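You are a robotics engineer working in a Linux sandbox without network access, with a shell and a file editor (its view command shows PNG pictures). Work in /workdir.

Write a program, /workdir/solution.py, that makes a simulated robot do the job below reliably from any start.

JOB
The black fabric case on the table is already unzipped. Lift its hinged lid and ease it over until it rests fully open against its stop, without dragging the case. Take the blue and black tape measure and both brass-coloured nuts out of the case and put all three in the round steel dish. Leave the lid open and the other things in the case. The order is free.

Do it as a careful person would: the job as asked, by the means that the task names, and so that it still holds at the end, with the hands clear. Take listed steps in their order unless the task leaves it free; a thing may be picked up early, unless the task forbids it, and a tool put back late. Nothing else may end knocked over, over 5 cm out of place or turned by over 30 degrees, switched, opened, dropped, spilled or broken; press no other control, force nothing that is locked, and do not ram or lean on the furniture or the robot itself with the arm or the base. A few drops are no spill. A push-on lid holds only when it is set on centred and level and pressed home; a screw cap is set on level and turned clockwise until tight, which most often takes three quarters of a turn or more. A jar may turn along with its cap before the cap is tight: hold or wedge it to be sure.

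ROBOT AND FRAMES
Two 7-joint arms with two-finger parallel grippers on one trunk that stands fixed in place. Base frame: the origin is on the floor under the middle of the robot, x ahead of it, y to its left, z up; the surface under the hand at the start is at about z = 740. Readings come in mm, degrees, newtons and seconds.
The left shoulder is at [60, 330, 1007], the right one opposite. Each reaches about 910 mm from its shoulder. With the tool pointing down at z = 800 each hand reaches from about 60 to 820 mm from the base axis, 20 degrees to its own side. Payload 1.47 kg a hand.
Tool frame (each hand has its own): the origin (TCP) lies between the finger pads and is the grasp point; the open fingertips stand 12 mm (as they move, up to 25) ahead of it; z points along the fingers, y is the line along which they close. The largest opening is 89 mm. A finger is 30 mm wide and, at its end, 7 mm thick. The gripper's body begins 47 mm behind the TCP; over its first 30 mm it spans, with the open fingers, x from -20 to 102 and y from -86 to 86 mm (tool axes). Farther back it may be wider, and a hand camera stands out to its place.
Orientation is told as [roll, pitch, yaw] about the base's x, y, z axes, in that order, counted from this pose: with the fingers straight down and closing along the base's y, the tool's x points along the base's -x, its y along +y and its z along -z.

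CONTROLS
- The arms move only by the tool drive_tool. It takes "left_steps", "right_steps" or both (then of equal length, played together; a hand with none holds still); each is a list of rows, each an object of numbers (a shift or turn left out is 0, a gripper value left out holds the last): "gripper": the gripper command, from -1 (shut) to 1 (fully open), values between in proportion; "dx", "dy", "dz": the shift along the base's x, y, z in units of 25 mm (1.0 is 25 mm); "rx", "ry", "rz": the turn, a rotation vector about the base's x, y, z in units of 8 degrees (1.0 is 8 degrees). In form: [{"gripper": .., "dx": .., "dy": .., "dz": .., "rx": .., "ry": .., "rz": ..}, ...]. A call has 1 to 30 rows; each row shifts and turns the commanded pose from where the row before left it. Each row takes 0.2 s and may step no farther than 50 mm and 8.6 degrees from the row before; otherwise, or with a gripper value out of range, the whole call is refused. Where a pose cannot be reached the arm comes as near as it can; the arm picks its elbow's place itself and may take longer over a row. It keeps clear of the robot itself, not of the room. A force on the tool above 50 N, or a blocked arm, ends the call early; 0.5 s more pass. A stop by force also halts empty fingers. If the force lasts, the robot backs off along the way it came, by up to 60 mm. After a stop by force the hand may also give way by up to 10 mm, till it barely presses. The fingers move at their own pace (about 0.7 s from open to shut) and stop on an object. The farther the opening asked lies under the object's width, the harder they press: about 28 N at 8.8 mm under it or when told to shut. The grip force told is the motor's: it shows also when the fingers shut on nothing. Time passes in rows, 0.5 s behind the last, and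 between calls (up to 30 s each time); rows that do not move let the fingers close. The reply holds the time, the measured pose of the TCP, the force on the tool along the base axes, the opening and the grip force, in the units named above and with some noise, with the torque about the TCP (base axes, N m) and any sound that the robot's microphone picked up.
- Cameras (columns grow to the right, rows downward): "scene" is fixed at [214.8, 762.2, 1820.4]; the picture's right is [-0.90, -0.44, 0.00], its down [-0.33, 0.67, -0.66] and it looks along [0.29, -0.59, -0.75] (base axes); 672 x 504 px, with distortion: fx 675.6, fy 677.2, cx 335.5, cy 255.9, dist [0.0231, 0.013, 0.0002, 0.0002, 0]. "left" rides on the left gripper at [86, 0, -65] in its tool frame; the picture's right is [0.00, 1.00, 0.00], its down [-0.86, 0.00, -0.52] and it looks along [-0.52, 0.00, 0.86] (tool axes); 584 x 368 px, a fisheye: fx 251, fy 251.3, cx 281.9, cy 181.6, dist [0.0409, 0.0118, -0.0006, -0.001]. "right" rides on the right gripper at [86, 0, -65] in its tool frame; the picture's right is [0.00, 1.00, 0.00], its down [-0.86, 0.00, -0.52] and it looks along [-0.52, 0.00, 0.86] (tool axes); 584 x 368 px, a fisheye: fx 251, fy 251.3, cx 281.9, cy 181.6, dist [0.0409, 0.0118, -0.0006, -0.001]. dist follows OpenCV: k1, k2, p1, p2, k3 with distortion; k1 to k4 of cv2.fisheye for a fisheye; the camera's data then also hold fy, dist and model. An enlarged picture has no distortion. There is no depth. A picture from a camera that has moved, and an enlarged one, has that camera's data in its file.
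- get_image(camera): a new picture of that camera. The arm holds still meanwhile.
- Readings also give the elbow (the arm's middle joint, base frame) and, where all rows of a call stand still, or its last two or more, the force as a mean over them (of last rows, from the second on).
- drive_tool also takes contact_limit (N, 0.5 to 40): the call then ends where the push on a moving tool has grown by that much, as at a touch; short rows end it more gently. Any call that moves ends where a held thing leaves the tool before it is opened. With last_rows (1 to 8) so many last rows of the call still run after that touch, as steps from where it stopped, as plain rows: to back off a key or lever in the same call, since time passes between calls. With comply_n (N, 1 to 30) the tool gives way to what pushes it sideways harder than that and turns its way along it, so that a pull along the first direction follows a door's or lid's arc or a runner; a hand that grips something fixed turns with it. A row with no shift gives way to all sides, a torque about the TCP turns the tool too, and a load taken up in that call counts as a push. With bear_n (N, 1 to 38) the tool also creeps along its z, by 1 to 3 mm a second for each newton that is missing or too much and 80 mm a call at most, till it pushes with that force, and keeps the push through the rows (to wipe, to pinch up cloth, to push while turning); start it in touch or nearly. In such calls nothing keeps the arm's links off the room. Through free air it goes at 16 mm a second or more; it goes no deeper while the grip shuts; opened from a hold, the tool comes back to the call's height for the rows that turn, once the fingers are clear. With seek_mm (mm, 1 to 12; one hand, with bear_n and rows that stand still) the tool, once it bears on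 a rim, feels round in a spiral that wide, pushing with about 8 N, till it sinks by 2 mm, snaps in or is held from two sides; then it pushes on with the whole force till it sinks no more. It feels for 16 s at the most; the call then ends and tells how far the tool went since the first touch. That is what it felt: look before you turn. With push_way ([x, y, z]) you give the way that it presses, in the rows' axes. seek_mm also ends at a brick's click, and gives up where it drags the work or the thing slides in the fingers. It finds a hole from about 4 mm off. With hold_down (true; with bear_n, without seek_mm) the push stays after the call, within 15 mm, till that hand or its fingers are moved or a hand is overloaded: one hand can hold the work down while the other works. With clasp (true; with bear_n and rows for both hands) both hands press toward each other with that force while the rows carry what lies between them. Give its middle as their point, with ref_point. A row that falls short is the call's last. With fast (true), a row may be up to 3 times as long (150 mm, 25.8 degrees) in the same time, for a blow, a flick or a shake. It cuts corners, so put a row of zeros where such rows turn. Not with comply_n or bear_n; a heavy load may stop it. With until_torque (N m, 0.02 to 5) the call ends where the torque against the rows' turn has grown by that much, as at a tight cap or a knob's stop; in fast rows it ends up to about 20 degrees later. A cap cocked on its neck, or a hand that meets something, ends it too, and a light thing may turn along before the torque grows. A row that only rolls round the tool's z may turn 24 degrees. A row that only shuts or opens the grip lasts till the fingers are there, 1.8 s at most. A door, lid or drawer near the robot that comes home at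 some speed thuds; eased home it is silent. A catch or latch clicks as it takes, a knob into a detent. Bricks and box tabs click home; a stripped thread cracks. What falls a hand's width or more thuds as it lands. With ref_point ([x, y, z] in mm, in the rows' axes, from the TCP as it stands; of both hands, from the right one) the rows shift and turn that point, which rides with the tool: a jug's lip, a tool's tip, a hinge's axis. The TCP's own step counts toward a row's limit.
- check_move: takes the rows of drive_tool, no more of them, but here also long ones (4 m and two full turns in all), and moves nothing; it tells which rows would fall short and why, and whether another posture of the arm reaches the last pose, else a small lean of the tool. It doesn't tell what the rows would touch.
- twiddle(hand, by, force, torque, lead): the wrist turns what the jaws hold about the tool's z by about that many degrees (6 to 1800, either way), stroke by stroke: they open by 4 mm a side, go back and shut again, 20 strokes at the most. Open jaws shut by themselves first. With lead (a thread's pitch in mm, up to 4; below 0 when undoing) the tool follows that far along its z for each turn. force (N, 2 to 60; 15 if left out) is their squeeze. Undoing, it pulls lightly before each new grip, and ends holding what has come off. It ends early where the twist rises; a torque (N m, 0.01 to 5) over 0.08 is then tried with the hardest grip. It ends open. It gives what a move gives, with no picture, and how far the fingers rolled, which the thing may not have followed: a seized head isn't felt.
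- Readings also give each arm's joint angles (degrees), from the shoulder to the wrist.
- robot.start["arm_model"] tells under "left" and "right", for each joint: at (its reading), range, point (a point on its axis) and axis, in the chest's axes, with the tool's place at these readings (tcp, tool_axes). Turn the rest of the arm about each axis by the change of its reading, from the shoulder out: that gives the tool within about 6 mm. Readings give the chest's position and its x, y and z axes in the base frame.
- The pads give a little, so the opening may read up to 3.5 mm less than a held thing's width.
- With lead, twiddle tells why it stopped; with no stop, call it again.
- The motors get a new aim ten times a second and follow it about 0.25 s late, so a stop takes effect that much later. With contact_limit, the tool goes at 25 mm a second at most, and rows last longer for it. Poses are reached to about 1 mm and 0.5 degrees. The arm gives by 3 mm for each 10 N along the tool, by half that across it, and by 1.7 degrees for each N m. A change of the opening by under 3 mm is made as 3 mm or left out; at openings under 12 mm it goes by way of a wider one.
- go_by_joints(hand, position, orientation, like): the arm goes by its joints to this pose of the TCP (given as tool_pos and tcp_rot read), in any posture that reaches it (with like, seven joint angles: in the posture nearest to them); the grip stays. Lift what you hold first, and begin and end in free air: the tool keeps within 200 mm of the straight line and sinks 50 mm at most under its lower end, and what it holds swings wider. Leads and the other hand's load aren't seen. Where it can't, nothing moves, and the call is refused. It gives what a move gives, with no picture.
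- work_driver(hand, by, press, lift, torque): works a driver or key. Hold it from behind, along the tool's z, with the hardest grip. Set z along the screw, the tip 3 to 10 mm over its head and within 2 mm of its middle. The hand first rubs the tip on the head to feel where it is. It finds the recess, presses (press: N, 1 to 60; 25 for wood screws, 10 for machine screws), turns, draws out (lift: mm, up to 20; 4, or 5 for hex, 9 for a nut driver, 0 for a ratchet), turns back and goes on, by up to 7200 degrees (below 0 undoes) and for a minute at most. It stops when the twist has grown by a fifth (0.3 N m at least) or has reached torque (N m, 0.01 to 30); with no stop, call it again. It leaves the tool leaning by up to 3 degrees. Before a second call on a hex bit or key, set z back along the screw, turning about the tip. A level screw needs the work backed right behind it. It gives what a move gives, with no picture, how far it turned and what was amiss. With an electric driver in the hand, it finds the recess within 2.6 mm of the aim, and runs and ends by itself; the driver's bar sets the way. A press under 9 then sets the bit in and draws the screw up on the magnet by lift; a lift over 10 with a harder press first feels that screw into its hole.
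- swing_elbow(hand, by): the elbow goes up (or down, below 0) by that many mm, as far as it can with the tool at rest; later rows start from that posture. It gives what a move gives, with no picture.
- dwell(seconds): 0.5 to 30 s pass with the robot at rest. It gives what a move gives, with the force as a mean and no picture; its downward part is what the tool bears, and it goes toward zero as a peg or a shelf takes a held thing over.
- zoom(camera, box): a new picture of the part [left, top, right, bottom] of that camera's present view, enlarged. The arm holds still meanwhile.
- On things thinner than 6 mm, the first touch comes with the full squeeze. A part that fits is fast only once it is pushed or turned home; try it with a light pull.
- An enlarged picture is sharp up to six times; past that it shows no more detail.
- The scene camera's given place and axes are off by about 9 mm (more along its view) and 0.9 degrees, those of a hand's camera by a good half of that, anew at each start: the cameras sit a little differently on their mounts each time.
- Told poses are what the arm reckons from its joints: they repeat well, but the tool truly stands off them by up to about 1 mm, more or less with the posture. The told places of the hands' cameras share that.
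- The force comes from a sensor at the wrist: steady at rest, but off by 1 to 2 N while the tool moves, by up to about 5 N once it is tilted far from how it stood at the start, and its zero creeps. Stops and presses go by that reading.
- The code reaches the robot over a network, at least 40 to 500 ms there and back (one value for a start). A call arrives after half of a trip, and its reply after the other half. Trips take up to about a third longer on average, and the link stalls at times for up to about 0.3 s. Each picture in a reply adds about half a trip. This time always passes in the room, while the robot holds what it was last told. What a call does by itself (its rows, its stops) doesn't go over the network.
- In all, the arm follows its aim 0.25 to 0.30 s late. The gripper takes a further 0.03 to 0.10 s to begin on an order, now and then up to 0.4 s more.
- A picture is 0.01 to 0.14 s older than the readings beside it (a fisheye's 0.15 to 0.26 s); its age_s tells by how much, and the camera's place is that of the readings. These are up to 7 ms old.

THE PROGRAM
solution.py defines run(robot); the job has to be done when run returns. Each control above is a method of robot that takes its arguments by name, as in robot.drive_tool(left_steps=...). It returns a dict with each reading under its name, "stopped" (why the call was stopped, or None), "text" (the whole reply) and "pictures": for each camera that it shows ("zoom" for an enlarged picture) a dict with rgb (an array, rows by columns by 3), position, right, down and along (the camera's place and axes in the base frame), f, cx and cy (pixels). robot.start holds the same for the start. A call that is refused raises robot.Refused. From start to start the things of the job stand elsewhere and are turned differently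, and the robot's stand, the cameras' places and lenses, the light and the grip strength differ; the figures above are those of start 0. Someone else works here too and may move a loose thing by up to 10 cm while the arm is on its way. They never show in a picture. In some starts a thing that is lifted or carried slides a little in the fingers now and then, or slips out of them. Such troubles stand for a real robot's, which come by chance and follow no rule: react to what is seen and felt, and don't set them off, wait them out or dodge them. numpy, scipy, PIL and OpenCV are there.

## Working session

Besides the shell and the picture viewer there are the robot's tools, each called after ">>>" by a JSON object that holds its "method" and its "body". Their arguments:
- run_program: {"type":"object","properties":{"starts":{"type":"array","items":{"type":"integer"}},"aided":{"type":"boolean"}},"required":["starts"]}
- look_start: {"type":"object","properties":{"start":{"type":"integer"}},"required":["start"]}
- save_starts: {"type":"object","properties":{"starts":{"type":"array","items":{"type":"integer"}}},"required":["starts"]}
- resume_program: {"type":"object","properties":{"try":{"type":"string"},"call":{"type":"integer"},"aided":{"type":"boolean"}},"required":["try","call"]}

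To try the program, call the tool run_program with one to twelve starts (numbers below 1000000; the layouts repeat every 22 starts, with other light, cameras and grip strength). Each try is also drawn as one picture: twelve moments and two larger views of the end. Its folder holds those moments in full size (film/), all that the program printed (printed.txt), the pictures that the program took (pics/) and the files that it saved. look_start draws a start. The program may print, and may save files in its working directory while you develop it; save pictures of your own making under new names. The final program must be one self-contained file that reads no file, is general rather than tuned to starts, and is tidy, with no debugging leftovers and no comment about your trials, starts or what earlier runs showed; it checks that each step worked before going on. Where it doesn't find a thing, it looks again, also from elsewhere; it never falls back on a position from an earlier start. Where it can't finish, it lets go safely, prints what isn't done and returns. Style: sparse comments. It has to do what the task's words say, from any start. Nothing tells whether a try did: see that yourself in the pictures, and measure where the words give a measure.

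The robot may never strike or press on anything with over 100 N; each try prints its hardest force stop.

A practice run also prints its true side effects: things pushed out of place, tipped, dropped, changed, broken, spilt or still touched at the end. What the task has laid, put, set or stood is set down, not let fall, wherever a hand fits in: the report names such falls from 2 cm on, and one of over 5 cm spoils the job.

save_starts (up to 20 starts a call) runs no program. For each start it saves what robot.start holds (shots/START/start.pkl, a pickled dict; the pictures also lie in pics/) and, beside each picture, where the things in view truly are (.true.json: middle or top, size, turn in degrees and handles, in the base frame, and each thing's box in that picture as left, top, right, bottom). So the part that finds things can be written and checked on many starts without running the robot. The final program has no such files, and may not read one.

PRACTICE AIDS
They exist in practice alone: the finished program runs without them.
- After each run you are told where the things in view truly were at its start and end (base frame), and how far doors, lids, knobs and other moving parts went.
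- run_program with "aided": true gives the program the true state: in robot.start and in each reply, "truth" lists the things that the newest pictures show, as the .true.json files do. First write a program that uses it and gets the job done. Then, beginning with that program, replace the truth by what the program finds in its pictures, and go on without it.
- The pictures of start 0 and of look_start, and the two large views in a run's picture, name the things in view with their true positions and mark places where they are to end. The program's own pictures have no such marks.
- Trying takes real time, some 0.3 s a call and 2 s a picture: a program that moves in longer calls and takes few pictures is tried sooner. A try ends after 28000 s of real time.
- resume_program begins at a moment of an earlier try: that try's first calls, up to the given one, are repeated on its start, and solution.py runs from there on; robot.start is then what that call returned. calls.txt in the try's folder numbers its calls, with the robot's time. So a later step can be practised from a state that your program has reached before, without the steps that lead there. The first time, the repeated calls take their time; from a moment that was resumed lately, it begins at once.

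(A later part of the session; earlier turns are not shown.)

```bash
cd /workdir/dev; cat src/2_camera.py src/2_find.py
```

```text
# ---------------------------------------------------------------- pictures

WOOD = np.array([1.08, 1.0, 0.895])


class View:
    """A picture with the camera that took it; `mount` corrects the told place and axes, `tint` the colours."""

    def __init__(self, picture, mount=np.zeros(6), tint=1.0):
        told = np.c_[picture["right"], picture["down"], picture["along"]]
        self.place, self.axes = picture["position"] + told @ mount[:3], told @ spin(mount[3:])
        self.focal = np.array([picture["f"], picture.get("fy", picture["f"])])
        self.centre = np.array([picture["cx"], picture["cy"]])
        self.rgb = (picture["rgb"] / tint).astype(np.float32)
        self.grey = self.rgb.mean(axis=2)
        self.usable = np.ones(self.grey.shape, np.uint8)
        self.angles, k = np.linspace(0, 1.5, 600), np.r_[picture.get("dist", ()), np.zeros(5)]
        if picture.get("model") == "fisheye":
            self.radii = self.angles * np.polyval([*k[3::-1], 1], self.angles ** 2)
            height, width = self.grey.shape
            self.usable = cv2.circle(0 * self.usable, (width // 2, height // 2), int(0.48 * width), 1, -1)
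        else:
            self.radii = np.tan(self.angles) * np.polyval([*np.abs(k[[4, 1]]), k[0], 1], np.tan(self.angles) ** 2)

    def warmth(self):
        """High on wood, low on steel and on dark things."""
        return np.maximum(1.6 * self.rgb[..., 0] - self.rgb[..., 2], 0)

    def yellowness(self):
        r, g, b = cv2.split(cv2.GaussianBlur(self.rgb, (0, 0), 0.8))
        return (np.minimum(r, g) - b) / (np.maximum(r, g) + 12)

    def blueness(self):
        r, g, b = cv2.split(cv2.GaussianBlur(self.rgb, (0, 0), 0.6))
        return (b - np.maximum(r, 0.9 * g)) / (b + 25)

    def cast(self):
        """The colour cast, judged by the table's wood."""
        pixels = self.project(lattice(np.arange(300, 1000, 10), np.arange(-500, 501, 10), (TABLE,)))
        colours = sample(self.rgb, pixels[self.sees(pixels)])
        colours = colours[(colours.max(axis=1) < 250) & (colours[:, 1] > 0.65 * np.percentile(self.grey, 85))]
        if len(colours) < 50:
            return np.ones(3)
        return np.clip(np.median(colours / colours[:, 1:2], axis=0) / WOOD, 0.88, 1.12)

    def project(self, points):
        q = (points - self.place) @ self.axes
        radius = np.interp(np.arctan2(np.linalg.norm(q[..., :2], axis=-1), q[..., 2]), self.angles, self.radii)
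        return self.centre + self.focal * unit(q[..., :2]) * radius[..., None]

    def rays(self, pixels):
        q = (pixels - self.centre) / self.focal
        angle = np.interp(np.linalg.norm(q, axis=-1), self.radii, self.angles)[..., None]
        return np.concatenate([unit(q) * np.sin(angle), np.cos(angle)], -1) @ self.axes.T

    def at_height(self, pixels, z):
        rays = self.rays(pixels)
        return self.place + rays * ((z - self.place[2]) / np.minimum(rays[..., 2:], -1e-3))

    def sees(self, pixels):
        return sample(self.usable.astype(np.float32), pixels) > 0.99

    def hull(self, body):
        """The corners of a convex body that make its outline, in order."""
        return cv2.convexHull(self.flatten(body, body.mean(axis=0)).astype(np.float32), returnPoints=False).ravel()

    def flatten(self, points, towards):
        """A projection that keeps straight lines straight."""
        along = unit(towards - self.place)
        right = unit(np.cross(self.axes[:, 1], along))
        q = (points - self.place) @ np.c_[right, np.cross(along, right), along]
        return q[:, :2] / np.maximum(q[:, 2:], 1.0)

    def covers(self, body, points):
        corners = self.flatten(body[self.hull(body)], body.mean(axis=0))
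        sides, to = np.roll(corners, -1, axis=0) - corners, self.flatten(points, body.mean(axis=0))[:, None] - corners
        return (sides[:, 0] * to[..., 1] - sides[:, 1] * to[..., 0] > 0).all(axis=1)

    def paint(self, bodies, margin=0):
        mask = np.zeros_like(self.usable)
        for body in bodies:
            corners = body[self.hull(body)]
            border = np.linspace(corners, np.roll(corners, -1, axis=0), 6, axis=1).reshape(-1, 3)
            cv2.fillPoly(mask, [np.round(self.project(border)).astype(np.int32)], 1)
        return cv2.dilate(mask, np.ones((2 * margin + 1, 2 * margin + 1), np.uint8))

    def outline(self, bodies, spacing=4.0):
        """The bodies' joint outline as weights of their corners, with its outward normals in the picture."""
        corners = np.vstack(bodies)
        weights, normals, first = [], [], 0
        for body in bodies:
            a = first + self.hull(body)
            b = np.roll(a, -1)
            first += len(body)
            run = np.r_[0, np.cumsum(np.linalg.norm(self.project(corners[b]) - self.project(corners[a]), axis=1))]
            share, side = np.modf(np.interp(np.arange(0, run[-1], spacing), run, np.arange(len(run))))
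            a, b = a[side.astype(int)], b[side.astype(int)]
            mix = np.eye(len(corners))[a] * (1 - share[:, None]) + np.eye(len(corners))[b] * share[:, None]
            points = mix @ corners
            tangents = unit(self.project(points + 0.1 * unit(corners[b] - corners[a])) - self.project(points))
            shown = np.ones(len(points), bool)
            for other in bodies:
                if other is not body:
                    shown &= ~self.covers(other, points)
            weights.append(mix[shown])
            normals.append(tangents[shown, ::-1] * [1, -1])
        return np.vstack(weights), np.vstack(normals)


def ground_plan(middle, reach, cell):
    """A square grid of places about the middle, at its height."""
    steps = np.arange(-reach, reach + cell / 2, cell)
    return (middle + lattice(steps, steps, (0,))).reshape(len(steps), len(steps), 3)


def sample(image, pixels):
    flat = pixels.reshape(-1, 2).astype(np.float32)
    rows = np.resize(flat, (len(flat) // 1000 + 1, 1000, 2))
    values = cv2.remap(image, rows, None, cv2.INTER_LINEAR).reshape(-1, *image.shape[2:])
    return values[:len(flat)].reshape(*pixels.shape[:-1], *image.shape[2:])


def find_edges(view, image, pixels, normals, reach):
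    """Offsets along the normals to where the image steps up, and how clear each step is."""
    offsets = np.arange(-reach - 2, reach + 2.1, 0.5)
    line = pixels[:, None] + offsets[:, None] * normals[:, None]
    along = normals[:, None, ::-1] * [1, -1]
    profile = np.mean([sample(image, line + s * along) for s in (-1.5, 0, 1.5)], axis=0)
    seen = view.sees(line)
    step = (profile[:, 4:] - profile[:, :-4]) * seen[:, 4:] * seen[:, :-4]
    contrast = step / (profile[:, 4:] + profile[:, :-4] + 20)
    merit = np.sqrt(np.maximum(step * contrast, 0)) * np.exp(-0.5 * (offsets[2:-2] / (reach + 1)) ** 2)
    row, peak = np.arange(len(pixels)), np.argmax(merit[:, 2:-2], axis=1) + 2
    peak += np.argmax(step[row[:, None], peak[:, None] + [-1, 0, 1]], axis=1) - 1
    before, top, after = (step[row, peak + k] for k in (-1, 0, 1))
    fine = np.clip(0.25 * (after - before) / np.maximum(2 * top - before - after, 1e-3), -0.5, 0.5)
    return offsets[peak + 2] + fine, np.clip(contrast[row, peak] / 0.06 - 0.5, 0, 1) * seen[:, len(offsets) // 2]


@dataclass
class Fit:
    """What was found, and how many points of its outline lie on edges, are in sight, and are there in all."""
    found: object
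    matched: float
    seen: int
    total: int

    @property
    def support(self):
        return self.matched / max(self.seen, 0.4 * self.total, 20)

    @property
    def evidence(self):
        return 2 * self.matched - self.seen


def fit_outline(shape, guess, spread, views, image_of, reaches, slack=1.0):
    """Fits the bodies shape(parameters) to the pictures' edges; each picture may be off by `slack` pixels."""
    count = len(guess)
    guess = parameters = np.r_[guess, np.zeros(2 * len(views))]
    spread = np.r_[spread, np.full(2 * len(views), slack)]
    images = [image_of(view) for view in views]

    def projected(p, weights):
        corners = np.vstack(shape(p[:count]))
        return [view.project(w @ corners) + shift for view, w, shift in zip(views, weights, p[count:].reshape(-1, 2))]

    for reach in reaches:
        weights, normals = zip(*(view.outline(shape(parameters[:count])) for view in views))
        pixels = projected(parameters, weights)
        found = [find_edges(*each, reach) for each in zip(views, images, pixels, normals)]
        offsets, clear = (np.concatenate(part) for part in zip(*found))
        slopes = np.array([((np.vstack(projected(parameters + nudge, weights)) - np.vstack(pixels)) * np.vstack(normals)).sum(axis=1)
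                           for nudge in np.diag(spread / 100)]).T * 100
        step = np.zeros(len(guess))
        for scale in np.array([1.0, 0.5, 0.3, 0.3]) * max(reach, 2.5):
            trusted = slopes.T * 0.1 * clear / (1 + ((slopes @ step - offsets) / scale) ** 2)
            step = np.linalg.solve(trusted @ slopes + np.eye(len(guess)), trusted @ offsets + (guess - parameters) / spread)
        parameters = parameters + step * spread
    seen = sum(view.sees(p).sum() for view, p in zip(views, pixels))
    return Fit(parameters[:count], (clear * (np.abs(slopes @ step - offsets) < 1.5)).sum(), seen, len(clear))


class HandCamera:
    """Learns how a hand's camera sits on its mount from where it shows the open fingers."""

    def __init__(self):
        self.mount, self.casts = np.zeros(6), []
        self.brightest, self.poses = 0, []

    def view(self, picture, place, axes, opening):
        if opening > FULL_OPENING - 1 and len(self.poses) < 6:
            self.learn(picture, place, axes, opening)
        view = View(picture, self.mount, np.median(self.casts or [1.0], axis=0))
        view.usable &= 1 - view.paint([place + body @ axes.T for body in gripper_bodies(opening)], 3)
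        return view

    def learn(self, picture, place, axes, opening):
        self.casts.append(View(picture).cast())
        self.brightest = np.maximum(self.brightest, picture["rgb"])
        self.poses.append(np.array([picture["position"] - place, picture["right"], picture["down"], picture["along"]]) @ axes)
        pose = dict(zip(("position", "right", "down", "along"), np.mean(self.poses, axis=0)))
        view = View({**picture, **pose, "rgb": self.brightest})

        def fingers(mount):
            return [view.place + ((body - view.place) @ view.axes - mount[:3]) @ spin(mount[3:]) @ view.axes.T
                    for body in finger_bodies(opening)]

        fit = fit_outline(fingers, np.zeros(6), (4, 4, 7, 0.2, 0.2, 0.5), [view], lambda v: v.grey,
                          (24, 16, 10, 6, 3, 2), slack=0.01)
        if fit.support > 0.4:
            self.mount = fit.found
# ---------------------------------------------------------------- finding the case and the dish

def peaks(score, count, gap):
    """Indices of the highest values that lie at least `gap` cells apart along the first two axes."""
    score = score.copy()
    for _ in range(count):
        index = np.unravel_index(np.argmax(score), score.shape)
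        yield index
        score[tuple(slice(max(i - gap, 0), i + gap + 1) for i in index[:2])] = -np.inf


def fit_case(views, case, spread=(30, 30, 10, 10), slack=1.0):
    def made(p):
        return Case(p[0], p[1], wrap(p[2]), np.clip(p[3], 0, Case.STOP + 5))

    fit = fit_outline(lambda p: made(p).bodies(), astuple(case), spread, views, lambda v: v.grey,
                      (18, 12, 8, 5, 3, 2), slack)
    return replace(fit, found=made(fit.found))


def guess_cases(views, angles):
    """For each lid angle and either way round, where a case would best be dark inside and light around it."""
    cell, border = 12, 30
    xs, ys, zs = np.arange(200, 1050, cell), np.arange(-600, 601, cell), np.arange(6, 240, cell)
    space = lattice(xs, ys, TABLE + zs)
    darkness, looks = 0, 0
    for view in views:
        pixels = view.project(space)
        light = np.percentile(view.grey[view.usable > 0], 85)
        darkness += view.sees(pixels) * np.clip((0.55 - sample(view.grey, pixels) / light) / 0.15, -1, 1)
        looks += view.sees(pixels)
    darkness = (darkness / np.maximum(looks, 1) ** 0.7).reshape(len(xs), len(ys), len(zs))
    darkness = np.pad(darkness.astype(np.float32).transpose(2, 0, 1), ((0, 0), (border, border), (border, border)))
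    inner = lattice(np.linspace(-120, 120, 6), (-70, 0, 70), (0,))
    around = rounded_rectangle(np.add(Case.HALF, 22), Case.CORNER + 22, 3)
    around = np.linspace(around, np.roll(around, 1, axis=0), 3, endpoint=False).reshape(-1, 3)
    yaws, guesses = np.arange(0, 360, 6), []
    for angle in angles:
        score = np.zeros((len(yaws), len(xs), len(ys)), np.float32)
        for (k, yaw), (points, weight) in product(enumerate(yaws), ((inner, 1), (around, -1))):
            case = Case(0, 0, yaw, angle)
            on_lid = case.hinge + (points + [0, Case.LID_MIDDLE, 8]) @ case.lid_axes.T
            points = np.vstack([case.origin + points @ case.axes.T + 12 * UP, on_lid]) - TABLE * UP
            for i, j, h in np.clip(np.round(points / cell + [border, border, -0.5]).astype(int), 0, None):
                score[k] += darkness[h, i:i + len(xs), j:j + len(ys)] * (weight / len(points))
        for _ in range(2):
            k, i, j = np.unravel_index(np.argmax(score), score.shape)
            guesses.append((score[k, i, j], Case(xs[i], ys[j], yaws[k], angle)))
            score[np.abs(wrap(yaws - yaws[k])) < 60] = -np.inf
    return [case for _, case in sorted(guesses, key=lambda guess: -guess[0])]


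def track_case(view, case, angles=()):
    """The best fit near the case's last place; with `angles`, for these lid angles and either way round."""
    shifts = [np.zeros(3)] + list(circle(28, 4) @ case.axes.T)
    stances = list(product((0, 180), angles)) or [(0, case.angle)]
    guesses = [Case(case.x + dx, case.y + dy, wrap(case.yaw + turn), angle)
               for (dx, dy, _), (turn, angle) in product(shifts, stances)]
    return max((fit_case([view], guess) for guess in guesses), key=lambda fit: fit.evidence)


def search_case(views):
    """The case that fits the views best, judged one view at a time since the cameras do not quite agree."""
    def best(guesses):
        cases = [fit_case(views, guess).found for guess in guesses]
        return max(cases, key=lambda case: sum(fit_case([view], case, (5, 5, 1, 1), 3.0).evidence for view in views))

    rough = best(guess_cases(views, (15, 50, 90, 165)))
    return best([rough] + [replace(rough, yaw=wrap(rough.yaw + turn), angle=angle)
                           for turn, angle in product((0, 180), range(10, 171, 20))])


def fit_dish(view, dish):
    fit = fit_outline(lambda p: Dish(*p).bodies(), astuple(dish), (10, 10), [view], View.warmth, (8, 5, 3, 2), slack=0.01)
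    return replace(fit, found=Dish(*fit.found))


def search_dish(view, middle, radius):
    """Places in order of how well the picture's edges follow a rim about them, with that measure."""
    cell = 2.0
    plane = ground_plan(at_height(middle, TABLE + Dish.RIM), radius + 80, cell)
    pixels = view.project(plane)
    seen = cv2.erode(view.sees(pixels).astype(np.uint8), np.ones((5, 5), np.uint8))
    image = cv2.GaussianBlur(np.log(sample(view.warmth(), pixels) + 15), (0, 0), 1.0)
    slope = np.gradient(image, axis=0) + 1j * np.gradient(image, axis=1)
    edges = seen * slope ** 2 / (np.abs(slope) ** 2 + 0.02 ** 2)
    spokes = lattice(*2 * [np.arange(-40, 41)]).reshape(81, 81, 2) @ [cell, 1j * cell]
    ring = np.exp(-0.5 * ((np.abs(spokes) - Dish.RIM_RADIUS) / 2.0) ** 2)
    kernel = ring * np.exp(2j * np.angle(spokes)) / ring.sum()
    score = cv2.filter2D(edges.real, -1, kernel.real) + cv2.filter2D(edges.imag, -1, kernel.imag)
    score[apart(plane, middle) > radius] = 0
    return [(Dish(*plane[index][:2]), score[index]) for index in peaks(score, 3, 15)]
```

```bash
cd /workdir/dev; cat src/2_things.py src/3_hand.py
```

```text
# ---------------------------------------------------------------- finding the nuts and the tape measure

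def blobs(mask, least):
    count, labels, stats, _ = cv2.connectedComponentsWithStats(mask.astype(np.uint8))
    return [np.argwhere(labels == k)[:, ::-1] for k in range(1, count) if stats[k, cv2.CC_STAT_AREA] >= least]


def resting_place(view, pixel, lift, case, dish):
    """Where the pixel's ray comes within `lift` of what lies under it."""
    place = view.at_height(pixel, TABLE + 12 + lift)
    for _ in range(3):
        place = view.at_height(pixel, floor_height(place, case, dish) + lift)
    return place


def nuts_in(view, case, dish):
    """(nut, whether it shows whole) for each brass patch of a fitting size."""
    yellow, found = view.yellowness(), []
    for pixels in blobs((yellow > 0.21) & (view.usable > 0), 8):
        place = resting_place(view, pixels.mean(axis=0), 5.5, case, dish)
        shade = np.percentile(yellow[pixels[:, 1], pixels[:, 0]], 80)
        distance = np.linalg.norm(place - view.place)
        if not 0.25 < shade < np.interp(distance, (200, 250), (0.58, 0.44)) or distance > 2.8 * view.focal[0]:
            continue
        flat = distance * view.flatten(view.place + distance * view.rays(pixels), place)
        along = (flat - flat.mean(axis=0)) @ np.linalg.svd(flat - flat.mean(axis=0), full_matrices=False)[2][0]
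        first_of_pair = along < (along.min() + along.max()) / 2
        for part in (first_of_pair, ~first_of_pair) if 32 < np.ptp(along) < 60 else (np.ones(len(flat), bool),):
            narrow, wide = np.sort(cv2.minAreaRect(flat[part].astype(np.float32))[1]) + distance / view.focal[0]
            if 10 < wide < 31 and narrow > max(6, 0.3 * wide):
                moments = cv2.moments(cv2.convexHull(pixels[part].astype(np.float32)))
                middle = np.array([moments["m10"], moments["m01"]]) / max(moments["m00"], 1e-6)
                nut = Thing("nut", resting_place(view, middle, 5.5, case, dish), np.eye(3))
                found.append((nut, bool(wide > 18.5 and narrow > 12 and view.sees(view.project(nut.points())).mean() > 0.85)))
    return found


def triangulate(nut, view, candidates, other):
    """The nut where its ray meets that of a candidate in the other view, or None; it may lie on top of something."""
    heights = nut.centre[2] + np.arange(70.0)[:, None]
    line = view.at_height(view.project(nut.centre), heights)
    misses = [apart(line, other.at_height(other.project(seen.centre), heights)) for seen in candidates]
    miss = np.min(misses + [np.full(len(line), np.inf)], axis=0)
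    rise = np.argmin(miss + 0.05 * np.arange(len(line)))
    return replace(nut, centre=line[rise * (rise > 8)]) if miss[rise] < 4 else None


def tape_marks():
    """The tape measure's surface as small patches: place, normal times area, the face they lie on, and whether blue."""
    disc = lattice(np.arange(-25, 26, 5), np.arange(-25, 26, 5), (0,))
    disc = disc[np.linalg.norm(disc, axis=1) < 26]
    beside_label = disc[(np.abs(disc[:, 0]) > 19) | (np.abs(disc[:, 1] + 2) > 11)]
    beside_clip = disc[(np.abs(disc[:, 0]) > 11) | (np.abs(disc[:, 1] + 1) > 21)]
    marks = []
    for side, face in ((1, beside_label), (-1, beside_clip)):
        marks += [(p + 17.6 * side * UP, 25 * side * UP, side, True) for p in face]
        marks += [(26.5 * way + 16.4 * side * UP, 20 * way, side, True) for way in circle(1, 24)]
    for angle, across in product((38, 44.5, 51, 57.5), (-6, -2, 2, 6)):
        marks.append((37 * level(angle) + across * UP, 16 * level(angle), 0, True))
    band = [(33.5 * level(a), level(a)) for a in range(0, 181, 10)]
    band += [(33.5 * level(a) + s * level(a + 90), level(a)) for a, steps in
             ((0, range(-30, 0, 6)), (180, range(6, 31, 6)), (270, range(-30, 31, 6))) for s in steps]
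    for (p, way), across in product(band, (-12.5, -6, 0, 6, 12.5)):
        if abs(across) > 10 or not 25 < azimuth(p) < 65:
            marks.append((p + across * UP, 34 * way, 0, False))
    places, areas, sides, blue = map(np.array, zip(*marks))
    return places - [1.5, 0, 0], areas, sides, blue


class TapeFinder:
    """Fits the tape measure's blue and black parts to pictures by trying many poses and refining the best."""
    PLACES, AREAS, SIDES, BLUE = tape_marks()
    STANCES = np.array([spin([90, 0, 0]), spin([90, 0, 0]) @ spin(90 * UP), spin([90, 0, 0]) @ spin(-90 * UP),
                        np.eye(3), spin([180, 0, 0])])

    def __init__(self, views):
        self.views, self.stereo, self.maps = views, len(views) > 1, []
        self.random = np.random.default_rng(0)
        for view in views:
            blueness = view.blueness()
            blue = np.clip((blueness - 0.14) / 0.12, 0, 1)
            black = np.clip((0.1 - np.abs(blueness + 0.03)) / 0.05, 0, 1) * np.clip((125 - view.grey) / 30, 0, 1)
            self.maps.append((np.dstack([blue, black, np.ones_like(blue)]) * view.usable[..., None]).astype(np.float32))

    def overlap(self, centres, axes, blur):
        """For each pose and patch, the area that shows the right colour and the area in sight."""
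        places = centres[:, None] + self.PLACES @ axes.transpose(0, 2, 1)
        shown, area = 0, 0
        for view, colours in zip(self.views, self.maps):
            towards = unit(np.einsum("ni,nij->nj", view.place - centres, axes)[:, None] - self.PLACES)
            facing = np.maximum((towards * self.AREAS).sum(axis=-1), 0) * (towards[..., 2] * self.SIDES > -0.15)
            blue, black, seen = np.moveaxis(sample(cv2.GaussianBlur(colours, (0, 0), blur), view.project(places)), -1, 0)
            shown, area = shown + facing * np.where(self.BLUE, blue, black), area + facing * seen
        return shown, area

    def refine(self, centres, axes, floor, loose):
        """The best pose near the given ones and how well its colours match; a loose fit may also lean.

        One picture tells no height, so the tape measure is then taken to rest on the floor.
        """
        shape = Thing("tape", np.zeros(3), np.eye(3)).points()
        for size in (8, 6, 4, 3, 2, 1.4, 1, 0.6, 0):
            shown, area = self.overlap(centres, axes, max(size / 4, 0.7))
            gap = np.minimum(centres[:, 2] + (axes[:, 2] @ shape.T).min(axis=1) - floor, 0 if self.stereo else np.inf)
            lean = np.sqrt(np.maximum(1 - np.abs(axes[:, 2]).max(axis=1), 0))
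            score = (shown - 0.55 * area) @ np.where(self.BLUE, 1.5, 0.5) / len(self.views)
            score += 30 * axes[:, 2, 1] - 12 * np.abs(gap) - (100 if self.stereo else 400) * lean
            best = np.argsort(-score)[:int(4 + 4 * size)]
            if size == 0:
                break
            pick = np.r_[best, self.random.choice(best, 900 if self.stereo else 260)]
            noise = self.random.normal(0, size, (len(pick), 6)) * [0.6, 0.6, 0.3, 1, 1, 1.5]
            noise[:, 2:5] *= 2 if self.stereo else loose * (self.random.random((len(pick), 1)) < 0.5)
            noise[:len(best)] = 0
            centres = centres[pick] + noise[:, :3]
            axes = Rotation.from_rotvec(noise[:, 3:], degrees=True).as_matrix() @ axes[pick]
        k = best[0]
        shares = [shown[k, part].sum() / max(area[k, part].sum(), 200) for part in (self.BLUE, ~self.BLUE)]
        return Thing("tape", centres[k] - gap[k] * UP, axes[k]), min(shares)

    def track(self, tape):
        return self.refine(tape.centre[None], tape.axes[None], tape.bottom, False)

    def search(self, near, floor):
        count = 6000 if self.stereo else 1500
        stances = self.STANCES[self.random.choice(5, count, p=(0.4, 0.1, 0.1, 0.2, 0.2))]
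        axes = Rotation.from_rotvec(self.random.uniform(0, 2 * np.pi, (count, 1)) * UP).as_matrix() @ stances
        centres = at_height(near, floor) + self.random.normal(0, 14, (count, 3)) * [1, 1, 0]
        centres[:, 2] += np.abs(axes[:, 2]) @ Thing.HALVES["tape"]
        if self.stereo:
            centres[:, 2] += self.random.uniform(0, Case.RIM, count)
            axes = Rotation.from_rotvec(self.random.normal(0, 15, (count, 3)), degrees=True).as_matrix() @ axes
        return self.refine(centres, axes, floor, True)


def sag_of(view, load, place, axes):
    """How far a held thing has slid down between the pads, judged by its outline; a little goes unnoticed."""
    def body(p):
        seated = replace(load, centre=load.centre + [p[0], 0, p[1]], axes=spin([0, p[2], 0]) @ load.axes)
        return place + seated.points() @ axes.T

    fits = [fit_outline(lambda p: [body(p)], (0, slide, 0), (4, 8, 5), [view], lambda v: v.grey, (14, 9, 6, 4, 3), slack=2.0)
            for slide in (0, 12, 24)]
    best = max(fits, key=lambda fit: fit.evidence)
    return np.clip(body(np.zeros(3))[:, 2].min() - body(best.found)[:, 2].min() - 5, 0, 35)


def blue_places(view, case, dish):
    """Places that show enough blue for the tape measure, the likeliest first."""
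    groups = []
    for pixels in blobs((view.blueness() > 0.26) & (view.usable > 0), 12):
        place = resting_place(view, pixels.mean(axis=0), 40, case, dish)
        area = len(pixels) * (np.linalg.norm(place - view.place) / view.focal[0]) ** 2
        if area < 4000 and np.linalg.norm(place - view.place) < 2.8 * view.focal[0]:
            groups.append((area, place))
    places = []
    for _, place in sorted(groups, key=lambda group: -group[0]):
        close = [(area, other) for area, other in groups if apart(place, other) < 50]
        areas, others = zip(*close)
        if sum(areas) > 150 and all(apart(place, known) > 60 for known in places):
            places.append(np.average(others, axis=0, weights=areas))
    return places


def clutter_around(view, thing, case, known):
    """A function that tells what share of some places shows neither bare floor nor a known thing."""
    reach = 80
    plane = ground_plan(at_height(thing.centre, thing.bottom + 3), reach, 1.0)
    pixels = view.project(plane)
    covers = [thing.points()] + (case.bodies() if case.outside(thing.centre) > 0 else [])
    others = cv2.erode(sample(view.usable & (1 - view.paint(covers)), pixels), np.ones((9, 9), np.uint8))
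    others &= clearance(plane[:, :, None], known) > 5
    image = cv2.GaussianBlur(np.log(sample(view.grey, pixels) + 20), (0, 0), 1.0)
    near = image[(others > 0) & (apart(plane, thing.centre) < thing.half[0] + 35)]
    odd = np.maximum(np.hypot(*np.gradient(image)) / 0.045, np.abs(image - np.median(np.r_[near, 4.0])) / 0.35)
    taken = cv2.GaussianBlur(np.clip(2 * odd - 1.5, 0, 1) * others, (0, 0), 1.5).astype(np.float32)
    return lambda places: sample(taken, (places - thing.centre)[:, 1::-1] + reach).mean()
# ---------------------------------------------------------------- moving a hand

class Hand:
    REACH = (175.0, 632.0)
    HEADING_RANGE = 140.0

    def __init__(self, robot, side):
        self.robot, self.side = robot, side
        self.sign = 1 if side == "left" else -1
        self.reply = robot.start
        self.shoulder = np.add(robot.start["chest position"], robot.start["arm_model"][side]["point"][0])
        self.camera = HandCamera()
        self.parked = False
        self.load = self.taken_at = None
        self.sag = 0.0

    @property
    def place(self):
        return np.array(self.reply[f"{self.side}_tool_pos"], float)

    @property
    def axes(self):
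        return Rotation.from_euler("xyz", self.reply[f"{self.side}_tcp_rot"], degrees=True).as_matrix() @ TOOL_DOWN

    @property
    def opening(self):
        return self.reply[f"{self.side}_gripper_width"]

    @property
    def joints(self):
        return self.reply[f"{self.side}_joint angles"]

    @property
    def contorted(self):
        """Whether the wrist, with the fingers pointing down, is flipped or bent near its limit."""
        return not 0 < self.joints[5] < 112

    @property
    def force(self):
        return np.array(self.reply[f"{self.side}_contact_force"], float)

    def load_at(self, place, axes):
        """The load, which is kept in tool axes, as it lies with the tool at this pose."""
        return replace(self.load, centre=place + axes @ self.load.centre, axes=axes @ self.load.axes)

    def outward(self, place):
        return azimuth(place - self.shoulder)

    def stretch(self, place, axes):
        """Least distance of the wrist joint from the shoulder at this pose."""
        gap = self.shoulder - (place - 247 * axes[:, 2])
        along = gap @ axes[:, 2]
        return np.hypot(np.linalg.norm(gap - along * axes[:, 2]) - 76, along)

    def reaches(self, place, axes):
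        twist = wrap(swing_and_heading(axes)[1] - self.outward(place))
        return self.REACH[0] < self.stretch(place, axes) < self.REACH[1] and abs(twist) < self.HEADING_RANGE

    def drive(self, rows, **options):
        """Runs the rows; returns why they were stopped, if they were."""
        self.parked = False
        for first in range(0, len(rows), 30):
            try:
                self.reply = self.robot.drive_tool(**{f"{self.side}_steps": rows[first:first + 30]}, **options)
            except self.robot.Refused as refusal:
                raise Trouble(refusal) from refusal
            if self.load and self.opening < 0.6 * self.load.half[2]:
                lost, self.load = self.load, None
                raise Slip(f"the {lost.kind} slipped out of the fingers")
            if self.reply["stopped"]:
                return self.reply["stopped"]
        return None

    def follow(self, poses, **options):
        """Goes through the poses (place, axes, opening or None), one a row."""
        rows, place, axes = [], self.place, self.axes
        for next_place, next_axes, opening in poses:
            step = np.r_[(next_place - place) / 25, Rotation.from_matrix(next_axes @ axes.T).as_rotvec(degrees=True) / 8]
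            count = max(1, int(np.ceil(max(np.linalg.norm(step[:3]) / 1.9, np.linalg.norm(step[3:])))))
            row = dict(zip(("dx", "dy", "dz", "rx", "ry", "rz"), map(float, step / count)))
            if opening is not None:
                row["gripper"] = self.command(opening)
            rows += [dict(row) for _ in range(count)]
            place, axes = next_place, next_axes
        return self.drive(rows, **options)

    def move(self, *stops, step=30.0, opening=None, **options):
        """Goes straight from stop (place, axes) to stop, turning the way that the last joint allows."""
        place = self.place
        swing, heading = swing_and_heading(self.axes)
        expected = self.outward(place) + self.sign * self.joints[6]
        state = np.r_[place, swing, expected + wrap(heading - expected)]
        poses = []
        for place, axes in stops:
            swing, heading = swing_and_heading(axes)
            goal = np.r_[place, swing, self.outward(place) + wrap(heading - self.outward(place))]
            change = goal - state
            rows = max(np.linalg.norm(change[:3]) / step, np.linalg.norm(change[3:]) / min(7.5, step / 3))
            for s in np.linspace(state, goal, max(1, int(np.ceil(rows))) + 1)[1:]:
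                poses.append((s[:3], spin(s[3:6]) @ attitude(s[6]), opening))
            state = goal
        return self.follow(poses, **options)

    def shift(self, by, step=20.0, **options):
        return self.move((self.place + by, self.axes), step=step, **options)

    def travel(self, place, axes, height, step=35.0, opening=None):
        """Goes up to the height if below it, across, and down to the pose."""
        for _ in range(2):
            stops = [(place, axes)]
            if apart(self.place, place) > 15 or np.linalg.norm(self.axes - axes) > 0.3:
                if self.place[2] < height - 2:
                    self.move((at_height(self.place, height), self.axes), step=step)
                if place[2] < height - 2:
                    stops.insert(0, (at_height(place, height), axes))
            if self.move(*stops, step=step, opening=opening) or np.linalg.norm(self.force) > 15:
                raise Trouble(f"the {self.side} hand met something on its way")
            if np.linalg.norm(self.place - place) < 5 and np.linalg.norm(self.axes - axes) < 0.08:
                return
        raise Trouble(f"the {self.side} hand did not get to its place")

    def rise_to(self, height):
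        self.shift(max(height - self.place[2], 0) * UP, step=12)

    def lower(self, place, axes):
        """Goes down until it touches; returns how far above the place that was, or None for no touch."""
        touched = (self.move((place + 3 * UP, axes), step=4, contact_limit=4)
                   or self.shift(-10 * UP, step=0.8, contact_limit=2.5))
        return self.place[2] - place[2] if touched else None

    def park(self, height):
        for rise in (320, 345, 370, 395):
            place = at_height(self.shoulder + [270, 140 * self.sign, 0], TABLE + rise)
            self.travel(place, attitude(self.outward(place)), height, opening=FULL_OPENING)
            if self.contorted:
                self.resume_posture()
            if not self.contorted:
                break
        self.parked = True

    def resume_posture(self):
        usual = self.robot.start[f"{self.side}_joint angles"][:6] + [0.0]
        with suppress(self.robot.Refused):
            self.reply = self.robot.go_by_joints(hand=self.side, position=self.place.tolist(),
                                                 orientation=self.reply[f"{self.side}_tcp_rot"], like=usual)

    @staticmethod
    def command(opening):
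        return float(np.clip(2 * opening / FULL_OPENING - 1, -1, 1))

    def grip(self, opening):
        self.drive([{"gripper": self.command(opening)}, {}, {}])

    def take(self, thing):
        between_pads = (thing.centre - self.place) @ self.axes * [1, 0, 1]
        self.load = replace(thing, centre=between_pads, axes=self.axes.T @ thing.axes)
        self.taken_at, self.sag = (self.place, self.axes), 0.0

    def let_go(self):
        self.load = None
        self.grip(self.opening + 10)
        self.shift(85 * UP, step=15)

    def rest(self):
        self.drive([{}])

    def look(self):
        self.rest()
        picture = self.robot.get_image(camera=self.side)["pictures"][self.side]
        view = self.camera.view(picture, self.place, self.axes, self.opening)
        if self.load:
            if self.load.kind == "tape":
                self.sag = sag_of(view, self.load, self.place, self.axes)
            view.usable &= 1 - view.paint([self.load_at(self.place, self.axes).points()], 10)
        return view
```

```bash
cd /workdir/dev; cat src/4_plan.py
```

```text
# ---------------------------------------------------------------- planning

HOVER = 75.0
CROSSING = 70.0


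@dataclass
class Grasp:
    """`rise` is how far above `place` the fingers close to pass over flat things; a `blind` grasp is not aimed anew."""
    hand: Hand
    place: np.ndarray
    axes: np.ndarray
    opening: float
    cost: float
    rise: float = 0.0
    blind: bool = False


def lid_path(case, end, tilt, hold=166):
    """Poses that go around the lid's corner, and poses that guide it loosely to its stop, `hold` from the hinge."""
    upright = attitude(case.yaw + 90 + 90 * end, tilt, case.yaw + 90 + 90 * end)
    thickness = Case.LID_OUTER - Case.LID_INNER
    last = Case.STOP + 2

    def pose(angle, out=0.0):
        roll = np.clip(angle - 90, -30, 48)
        skew = np.radians(angle - 90 - roll)
        radius = np.interp(angle, [130, Case.STOP], [hold, 178])
        opening = max(np.interp(angle, [case.angle, case.angle + 12], [58, 28]), thickness + 15 + 42 * abs(np.sin(skew)))
        resting = Case.LID_OUTER - (opening / 2 - (Case.LID_EDGE - radius) * np.sin(skew)) / np.cos(skew)
        height = np.interp(angle, [case.angle, case.angle + 30], [(Case.LID_INNER + Case.LID_OUTER) / 2, resting])
        place = case.hinge + replace(case, angle=angle).lid_axes @ [105 * end, radius + out, height]
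        return place, spin(roll * level(case.yaw)) @ upright, opening

    angles = np.r_[np.arange(case.angle, last - 12, 2.0), np.arange(max(case.angle, last - 12), last + 0.1, 0.75)]
    place, axes, opening = pose(case.angle)
    back = -unit(axes[:, 2] - case.lid_axes[:, 2] * (axes[:, 2] @ case.lid_axes[:, 2]))
    entry = [(place + d * back, axes, opening) for d in np.arange(95, -1, -5)]
    return entry, [pose(a) for a in angles] + [pose(last, out) for out in np.arange(3, 46, 3)]


def plan_lid(hands, case, dish):
    """The hand, the lid's corner and the tilt that open the lid with most reach to spare."""
    plans = []
    for hand, end, tilt in product(hands, (-1, 1), (45, 30, 15)):
        entry, arc = lid_path(case, end, tilt)
        poses = entry[::4] + arc[::4] + arc[-1:]
        if not all(hand.reaches(place, axes) for place, axes, _ in poses):
            continue
        points = np.vstack([place + gripper_points(opening) @ axes.T for place, axes, opening in poses])
        if points[:, 2].min() > TABLE + 8 and dish.distance(points).min() > 8:
            plans.append((max(hand.stretch(*pose[:2]) for pose in poses) - 2 * tilt, hand, end, tilt))
    if not plans:
        raise Trouble("no hand reaches the lid")
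    return min(plans, key=lambda plan: plan[0])[1:]


def grasp_attitudes(hand, thing):
    """The ways to close on the thing as (axes, width between the pads, cost), the cheapest first."""
    outward, normal = hand.outward(thing.centre), thing.axes[:, 2]
    if thing.kind == "nut":
        lines = [(outward + 90 + turn, 21.0, 0.0) for turn in range(-90, 90, 15)]
    elif thing.on_edge:
        lines = [(azimuth(normal), 2 * thing.half[2], 0.0)]
    else:
        lines = [(azimuth(thing.axes[:, k]) + turn, 2 * thing.half[k] + abs(turn) / 5, abs(turn) / 3 - 2 * k)
                 for k in (0, 1) for turn in (0, -15, 15, -30, 30)]
        lines = [(closing, width, cost + 30 * abs(normal @ level(closing))) for closing, width, cost in lines]
    ways = []
    for (closing, width, cost), side in product(lines, (-90, 90)):
        heading = closing + side
        twist = wrap(heading - outward)
        forward = level(heading) * np.sign(np.cos(np.radians(twist)) + 1e-6)
        sideways = level(closing) * np.sign(level(closing) @ level(outward) + 1e-6)
        for lean, tip in product(range(0, 51, 4), (0, 6, 12, 18)):
            slant = lean * forward + tip * sideways
            axes = attitude(heading, np.linalg.norm(slant), azimuth(slant))
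            if thing.kind == "tape" and thing.on_edge and tip == 0:
                axes = spin(np.degrees(np.cross(axes[:, 1], normal * np.sign(normal @ axes[:, 1])))) @ axes
            ways.append((axes, width, cost + 0.25 * lean + 1.2 * tip + abs(twist) / 30))
    return sorted(ways, key=lambda way: way[2])


@cache
def swept_by_fingertips(opening):
    return lattice(range(-16, 17, 4), np.linspace(-1, 1, 27) * (opening / 2 + 7), (fingertip(opening),))


def room_at(place, axes, opening, obstacles):
    """Least distance of the obstacles from the gripper and the gap between its fingers, on the way down to the pose."""
    points = place + gripper_points(opening) @ axes.T
    between = place + swept_by_fingertips(opening) @ axes.T
    return clearance(np.vstack([between] + [points + h * UP for h in (0, 12, 30)]), obstacles)


def grasp_place(thing, axes, width, opening, offset):
    """The tool's place that holds the thing `offset` off its usual seat in the fingers."""
    if thing.kind == "tape" and thing.on_edge:
        return thing.centre - axes @ np.add(offset, (0, 0, 12))
    place = thing.centre - axes @ np.add(offset, (np.clip(-30 * axes[2, 0], -7, 7), 0, fingertip(width) - 4))
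    lowest = (place + swept_by_fingertips(opening) @ axes.T)[:, 2].min()
    gap = lowest - (thing.centre[2] - thing.half[2])
    if thing.kind == "nut":
        return place + (2 - gap) * UP
    return place + (3 + fingertip(width) - fingertip(opening) - gap) * axes[:, 2] / axes[2, 2]


def purchase(nut, place, axes):
    """The share of a nut's flat that the worse of the two pads covers."""
    across = unit(at_height(axes[:, 1], 0))
    flats = lattice((-9.5, 9.5), np.linspace(-5, 5, 6), np.linspace(-5, 5, 8)) @ [across, np.cross(UP, across), UP]
    x, _, z = ((nut.centre + flats - place) @ axes).T
    return ((np.abs(x) < 13.7) & (z < fingertip(19))).reshape(2, -1).mean(axis=1).min()


def plan_grasp(hand, thing, obstacles, clutter, failed):
    """The cheapest way for this hand to take the thing, shunning the closing lines of failed grasps."""
    if thing.kind == "nut":
        fits = [(44, (0, 0, 0), 0), (36, (0, 0, 0), 2), (30, (0, 0, 0), 5)]
        fits += [(36, (dx, dy, 0), 5) for dx, dy in product((-8, 0, 8), (-5, 0, 5)) if dx or dy]
    elif thing.on_edge:
        fits = [(62, (0, 0, 0), 0), (50, (0, 0, 0), 3), (62, (0, 0, 9), 4), (50, (0, -5, 0), 5), (50, (0, 5, 0), 5)]
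    else:
        fits = [(FULL_OPENING, (dx, dy, 0), abs(dx) / 3 + abs(dy) / 2) for dx, dy in product((0, -12, 12), (0, -5, 5))]
    best = None
    for axes, width, base_cost in grasp_attitudes(hand, thing):
        if best and base_cost > best.cost:
            break
        for opening, offset, extra in fits:
            place = grasp_place(thing, axes, width, opening, offset)
            if not all(hand.reaches(place + h * UP, axes) for h in (0, HOVER + 25)):
                break
            swept = place + swept_by_fingertips(opening) @ axes.T
            taken = clutter(swept) if swept[:, 2].min() < thing.bottom + 12 else 0.0
            rise = 5.3 if taken > 0.03 else 0.0
            hold = purchase(thing, place + rise * UP, axes) if thing.kind == "nut" else 1.0
            if hold < 0.3:
                continue
            room = room_at(place, axes, opening, obstacles)
            cost = base_cost + extra + 10 * (1 - hold) + 1.5 * max(0, 7 - room) + 4 * max(0, 2 - room)
            cost += 22 * np.sqrt(taken) + 8 * sum(abs(old.axes[:, 1] @ axes[:, 1]) > 0.93 for old in failed if old)
            if room > -0.5 and (best is None or cost < best.cost):
                best = Grasp(hand, place, axes, opening, cost, rise)
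    return best


def plan_slide(nut, obstacles, clutter, shoulder):
    """The shift along the floor that takes a nut to where there is room around it."""
    def crowding(shift):
        goal = nut.centre + shift
        lane = (np.linspace(nut.centre + 0.2 * shift, goal, 8)[:, None] + circle(7, 8)).reshape(-1, 3)
        around = goal + np.vstack([circle(radius, 24) for radius in (12, 20, 28)])
        column = np.linspace(goal, goal + 45 * UP, 6)
        cramped = 2 * max(0, -clearance(lane, obstacles)) + 0.03 * max(0, 40 - clearance(column, obstacles))
        return 3 * np.sqrt(clutter(lane)) + 2 * clutter(around) + cramped + apart(goal, shoulder) / 800

    return min((length * level(way) for length, way in product((25, 35), range(0, 360, 15))), key=crowding)


def plan_press(hand, nut, obstacles, shift):
    """The cheapest way for this hand to stand its shut fingertips on the nut and follow the shift.

    They bear behind the nut's middle, or it would tip over.
    """
    heel = nut.centre - 5 * unit(shift)
    best = None
    for axes, _, base_cost in grasp_attitudes(hand, nut):
        if best and base_cost > best.cost:
            break
        for dx, dy in product((0, -7, 7), (0, -2.5, 2.5, -5, 5)):
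            place = heel - axes @ [dx + np.clip(-120 * axes[2, 0], -14, 14), dy, fingertip(0)]
            place += (nut.centre[2] + nut.half[2] - (place + swept_by_fingertips(0) @ axes.T)[:, 2].min()) * UP
            if not all(hand.reaches(p, axes) for p in (place, place + shift, place + (HOVER + 25) * UP)):
                break
            room = min(room_at(place + share * shift, axes, 0, obstacles) for share in (0, 0.5, 1))
            cost = base_cost + np.hypot(dx, 2 * dy) + max(0, 2 - room)
            if room > -1 and (best is None or cost < best.cost):
                best = Grasp(hand, place, axes, 44.0, cost)
    return best


def leeway(points, dish, placed):
    """Clearance in the dish, counted most strictly towards the tape measure, which could be tipped over."""
    others = [clearance(points, [thing]) + 4 * (thing.kind == "nut") for thing in placed]
    return np.min([dish.distance(points, from_within=True).min(axis=-1) + 2, *others], axis=0)


def plan_set_down(hand, dish, placed, more_to_come, margin):
    """Pose at which the load stands on the dish's floor, `margin` clear of the wall and of what lies there already."""
    source, upright = hand.taken_at
    thing = hand.load_at(source, upright)
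    floor = dish.origin + Dish.FLOOR * UP
    grid = floor + lattice(np.arange(-54, 55, 4), np.arange(-54, 55, 4), (0,))
    grid = grid[apart(grid, floor) <= 54]
    free = np.min([o.distance(grid + 8 * UP) for o in [dish] + placed], axis=0)
    spots = grid[free > min(thing.half[2], free.max() - 2)]
    raised = (thing.centre[2] - thing.bottom) * UP
    shape = np.vstack([source + gripper_points(min(hand.opening + 9, FULL_OPENING)) @ upright.T, thing.points()])
    shape = shape[shape[:, 2] < thing.bottom + 95] - thing.centre
    facing = wrap(hand.outward(floor) - swing_and_heading(upright)[1])
    out_of_the_way = apart(spots, source) * (0.08 if thing.kind == "tape" else -0.04)
    best = None
    for twist in range(-120, 121, 15):
        turn = spin((facing + twist) * UP)
        axes, offset = turn @ upright, raised + turn @ (source - thing.centre)
        room = leeway(spots[:, None] + raised + shape @ turn.T, dish, placed)
        score = 3 * np.minimum(room, margin) + 0.2 * np.minimum(room, 2 * margin) - abs(twist) / 25 + out_of_the_way
        if more_to_come:
            taken = replace(thing, centre=raised, axes=turn @ thing.axes)
            score += 0.7 * np.minimum(taken.distance(grid[None, ::3] + 8 * UP - spots[:, None]), free[::3]).max(axis=1)
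        for i in np.argsort(-score)[:40]:
            if best and score[i] <= best[0]:
                break
            if all(hand.reaches(spots[i] + offset + h * UP, axes) for h in (0, HOVER)):
                best = (score[i], spots[i] + offset, axes)
    if not best:
        raise Trouble("the hand does not reach into the dish")
    return best[1:]


def plan_carry(hand, place, axes, dish, placed):
    """Places for the tool that end over `place`, as low as the load and the fingers clear everything."""
    shape = np.vstack([gripper_points(hand.opening), hand.load.points()]) @ axes.T
    back = min(apart(hand.place, place), 130) * unit(at_height(hand.place - place, 0))
    needed = np.clip(leeway(place + shape, dish, placed) - 1, 3, 7)
    on_table = TABLE - shape[:, 2].min()
    tape_lies_about = all(thing.kind != "tape" for thing in [hand.load] + placed)
    least = 100 if tape_lies_about else Dish.RIM + 8 + 0.75 * hand.load.half[2]
    for lift, bend in product(np.arange(least, 130, 5), (0, -25, 25, -50, 50)):
        over = at_height(place, on_table + lift)
        line = np.linspace(over + spin(bend * UP) @ back, over, 30)
        gate = at_height(line[0], on_table + max(lift, CROSSING))
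        rim = line[np.argmax(apart(line + axes @ hand.load.centre, dish.origin) < Dish.RIM_RADIUS)]
        if hand.reaches(gate, axes) and leeway(line[:, None] + shape, dish, placed).min() > needed:
            return [gate, rim, over]
    return [over]


def view_pose(hand, target, distance, slant, side, lowest):
    """A pose that shows the target from `distance`, `slant` off the vertical towards the azimuth `side`."""
    eye = target + distance * (UP * np.cos(np.radians(slant)) + level(side) * np.sin(np.radians(slant)))
    for back in (0, 15, 30, 45):
        outward = hand.outward(target)
        tilt = spin(back * level(outward - 90))
        for lean in (20, 10, 30, 0):
            axes = tilt @ spin(0.7 * slant * level(side + 90)) @ attitude(outward, lean, outward)
            place = target + tilt @ (eye - target) - axes @ CAMERA_ON_TOOL
            if hand.reaches(place, axes) and (place + gripper_points(FULL_OPENING) @ axes.T)[:, 2].min() > lowest:
                return place, axes
    return None
```

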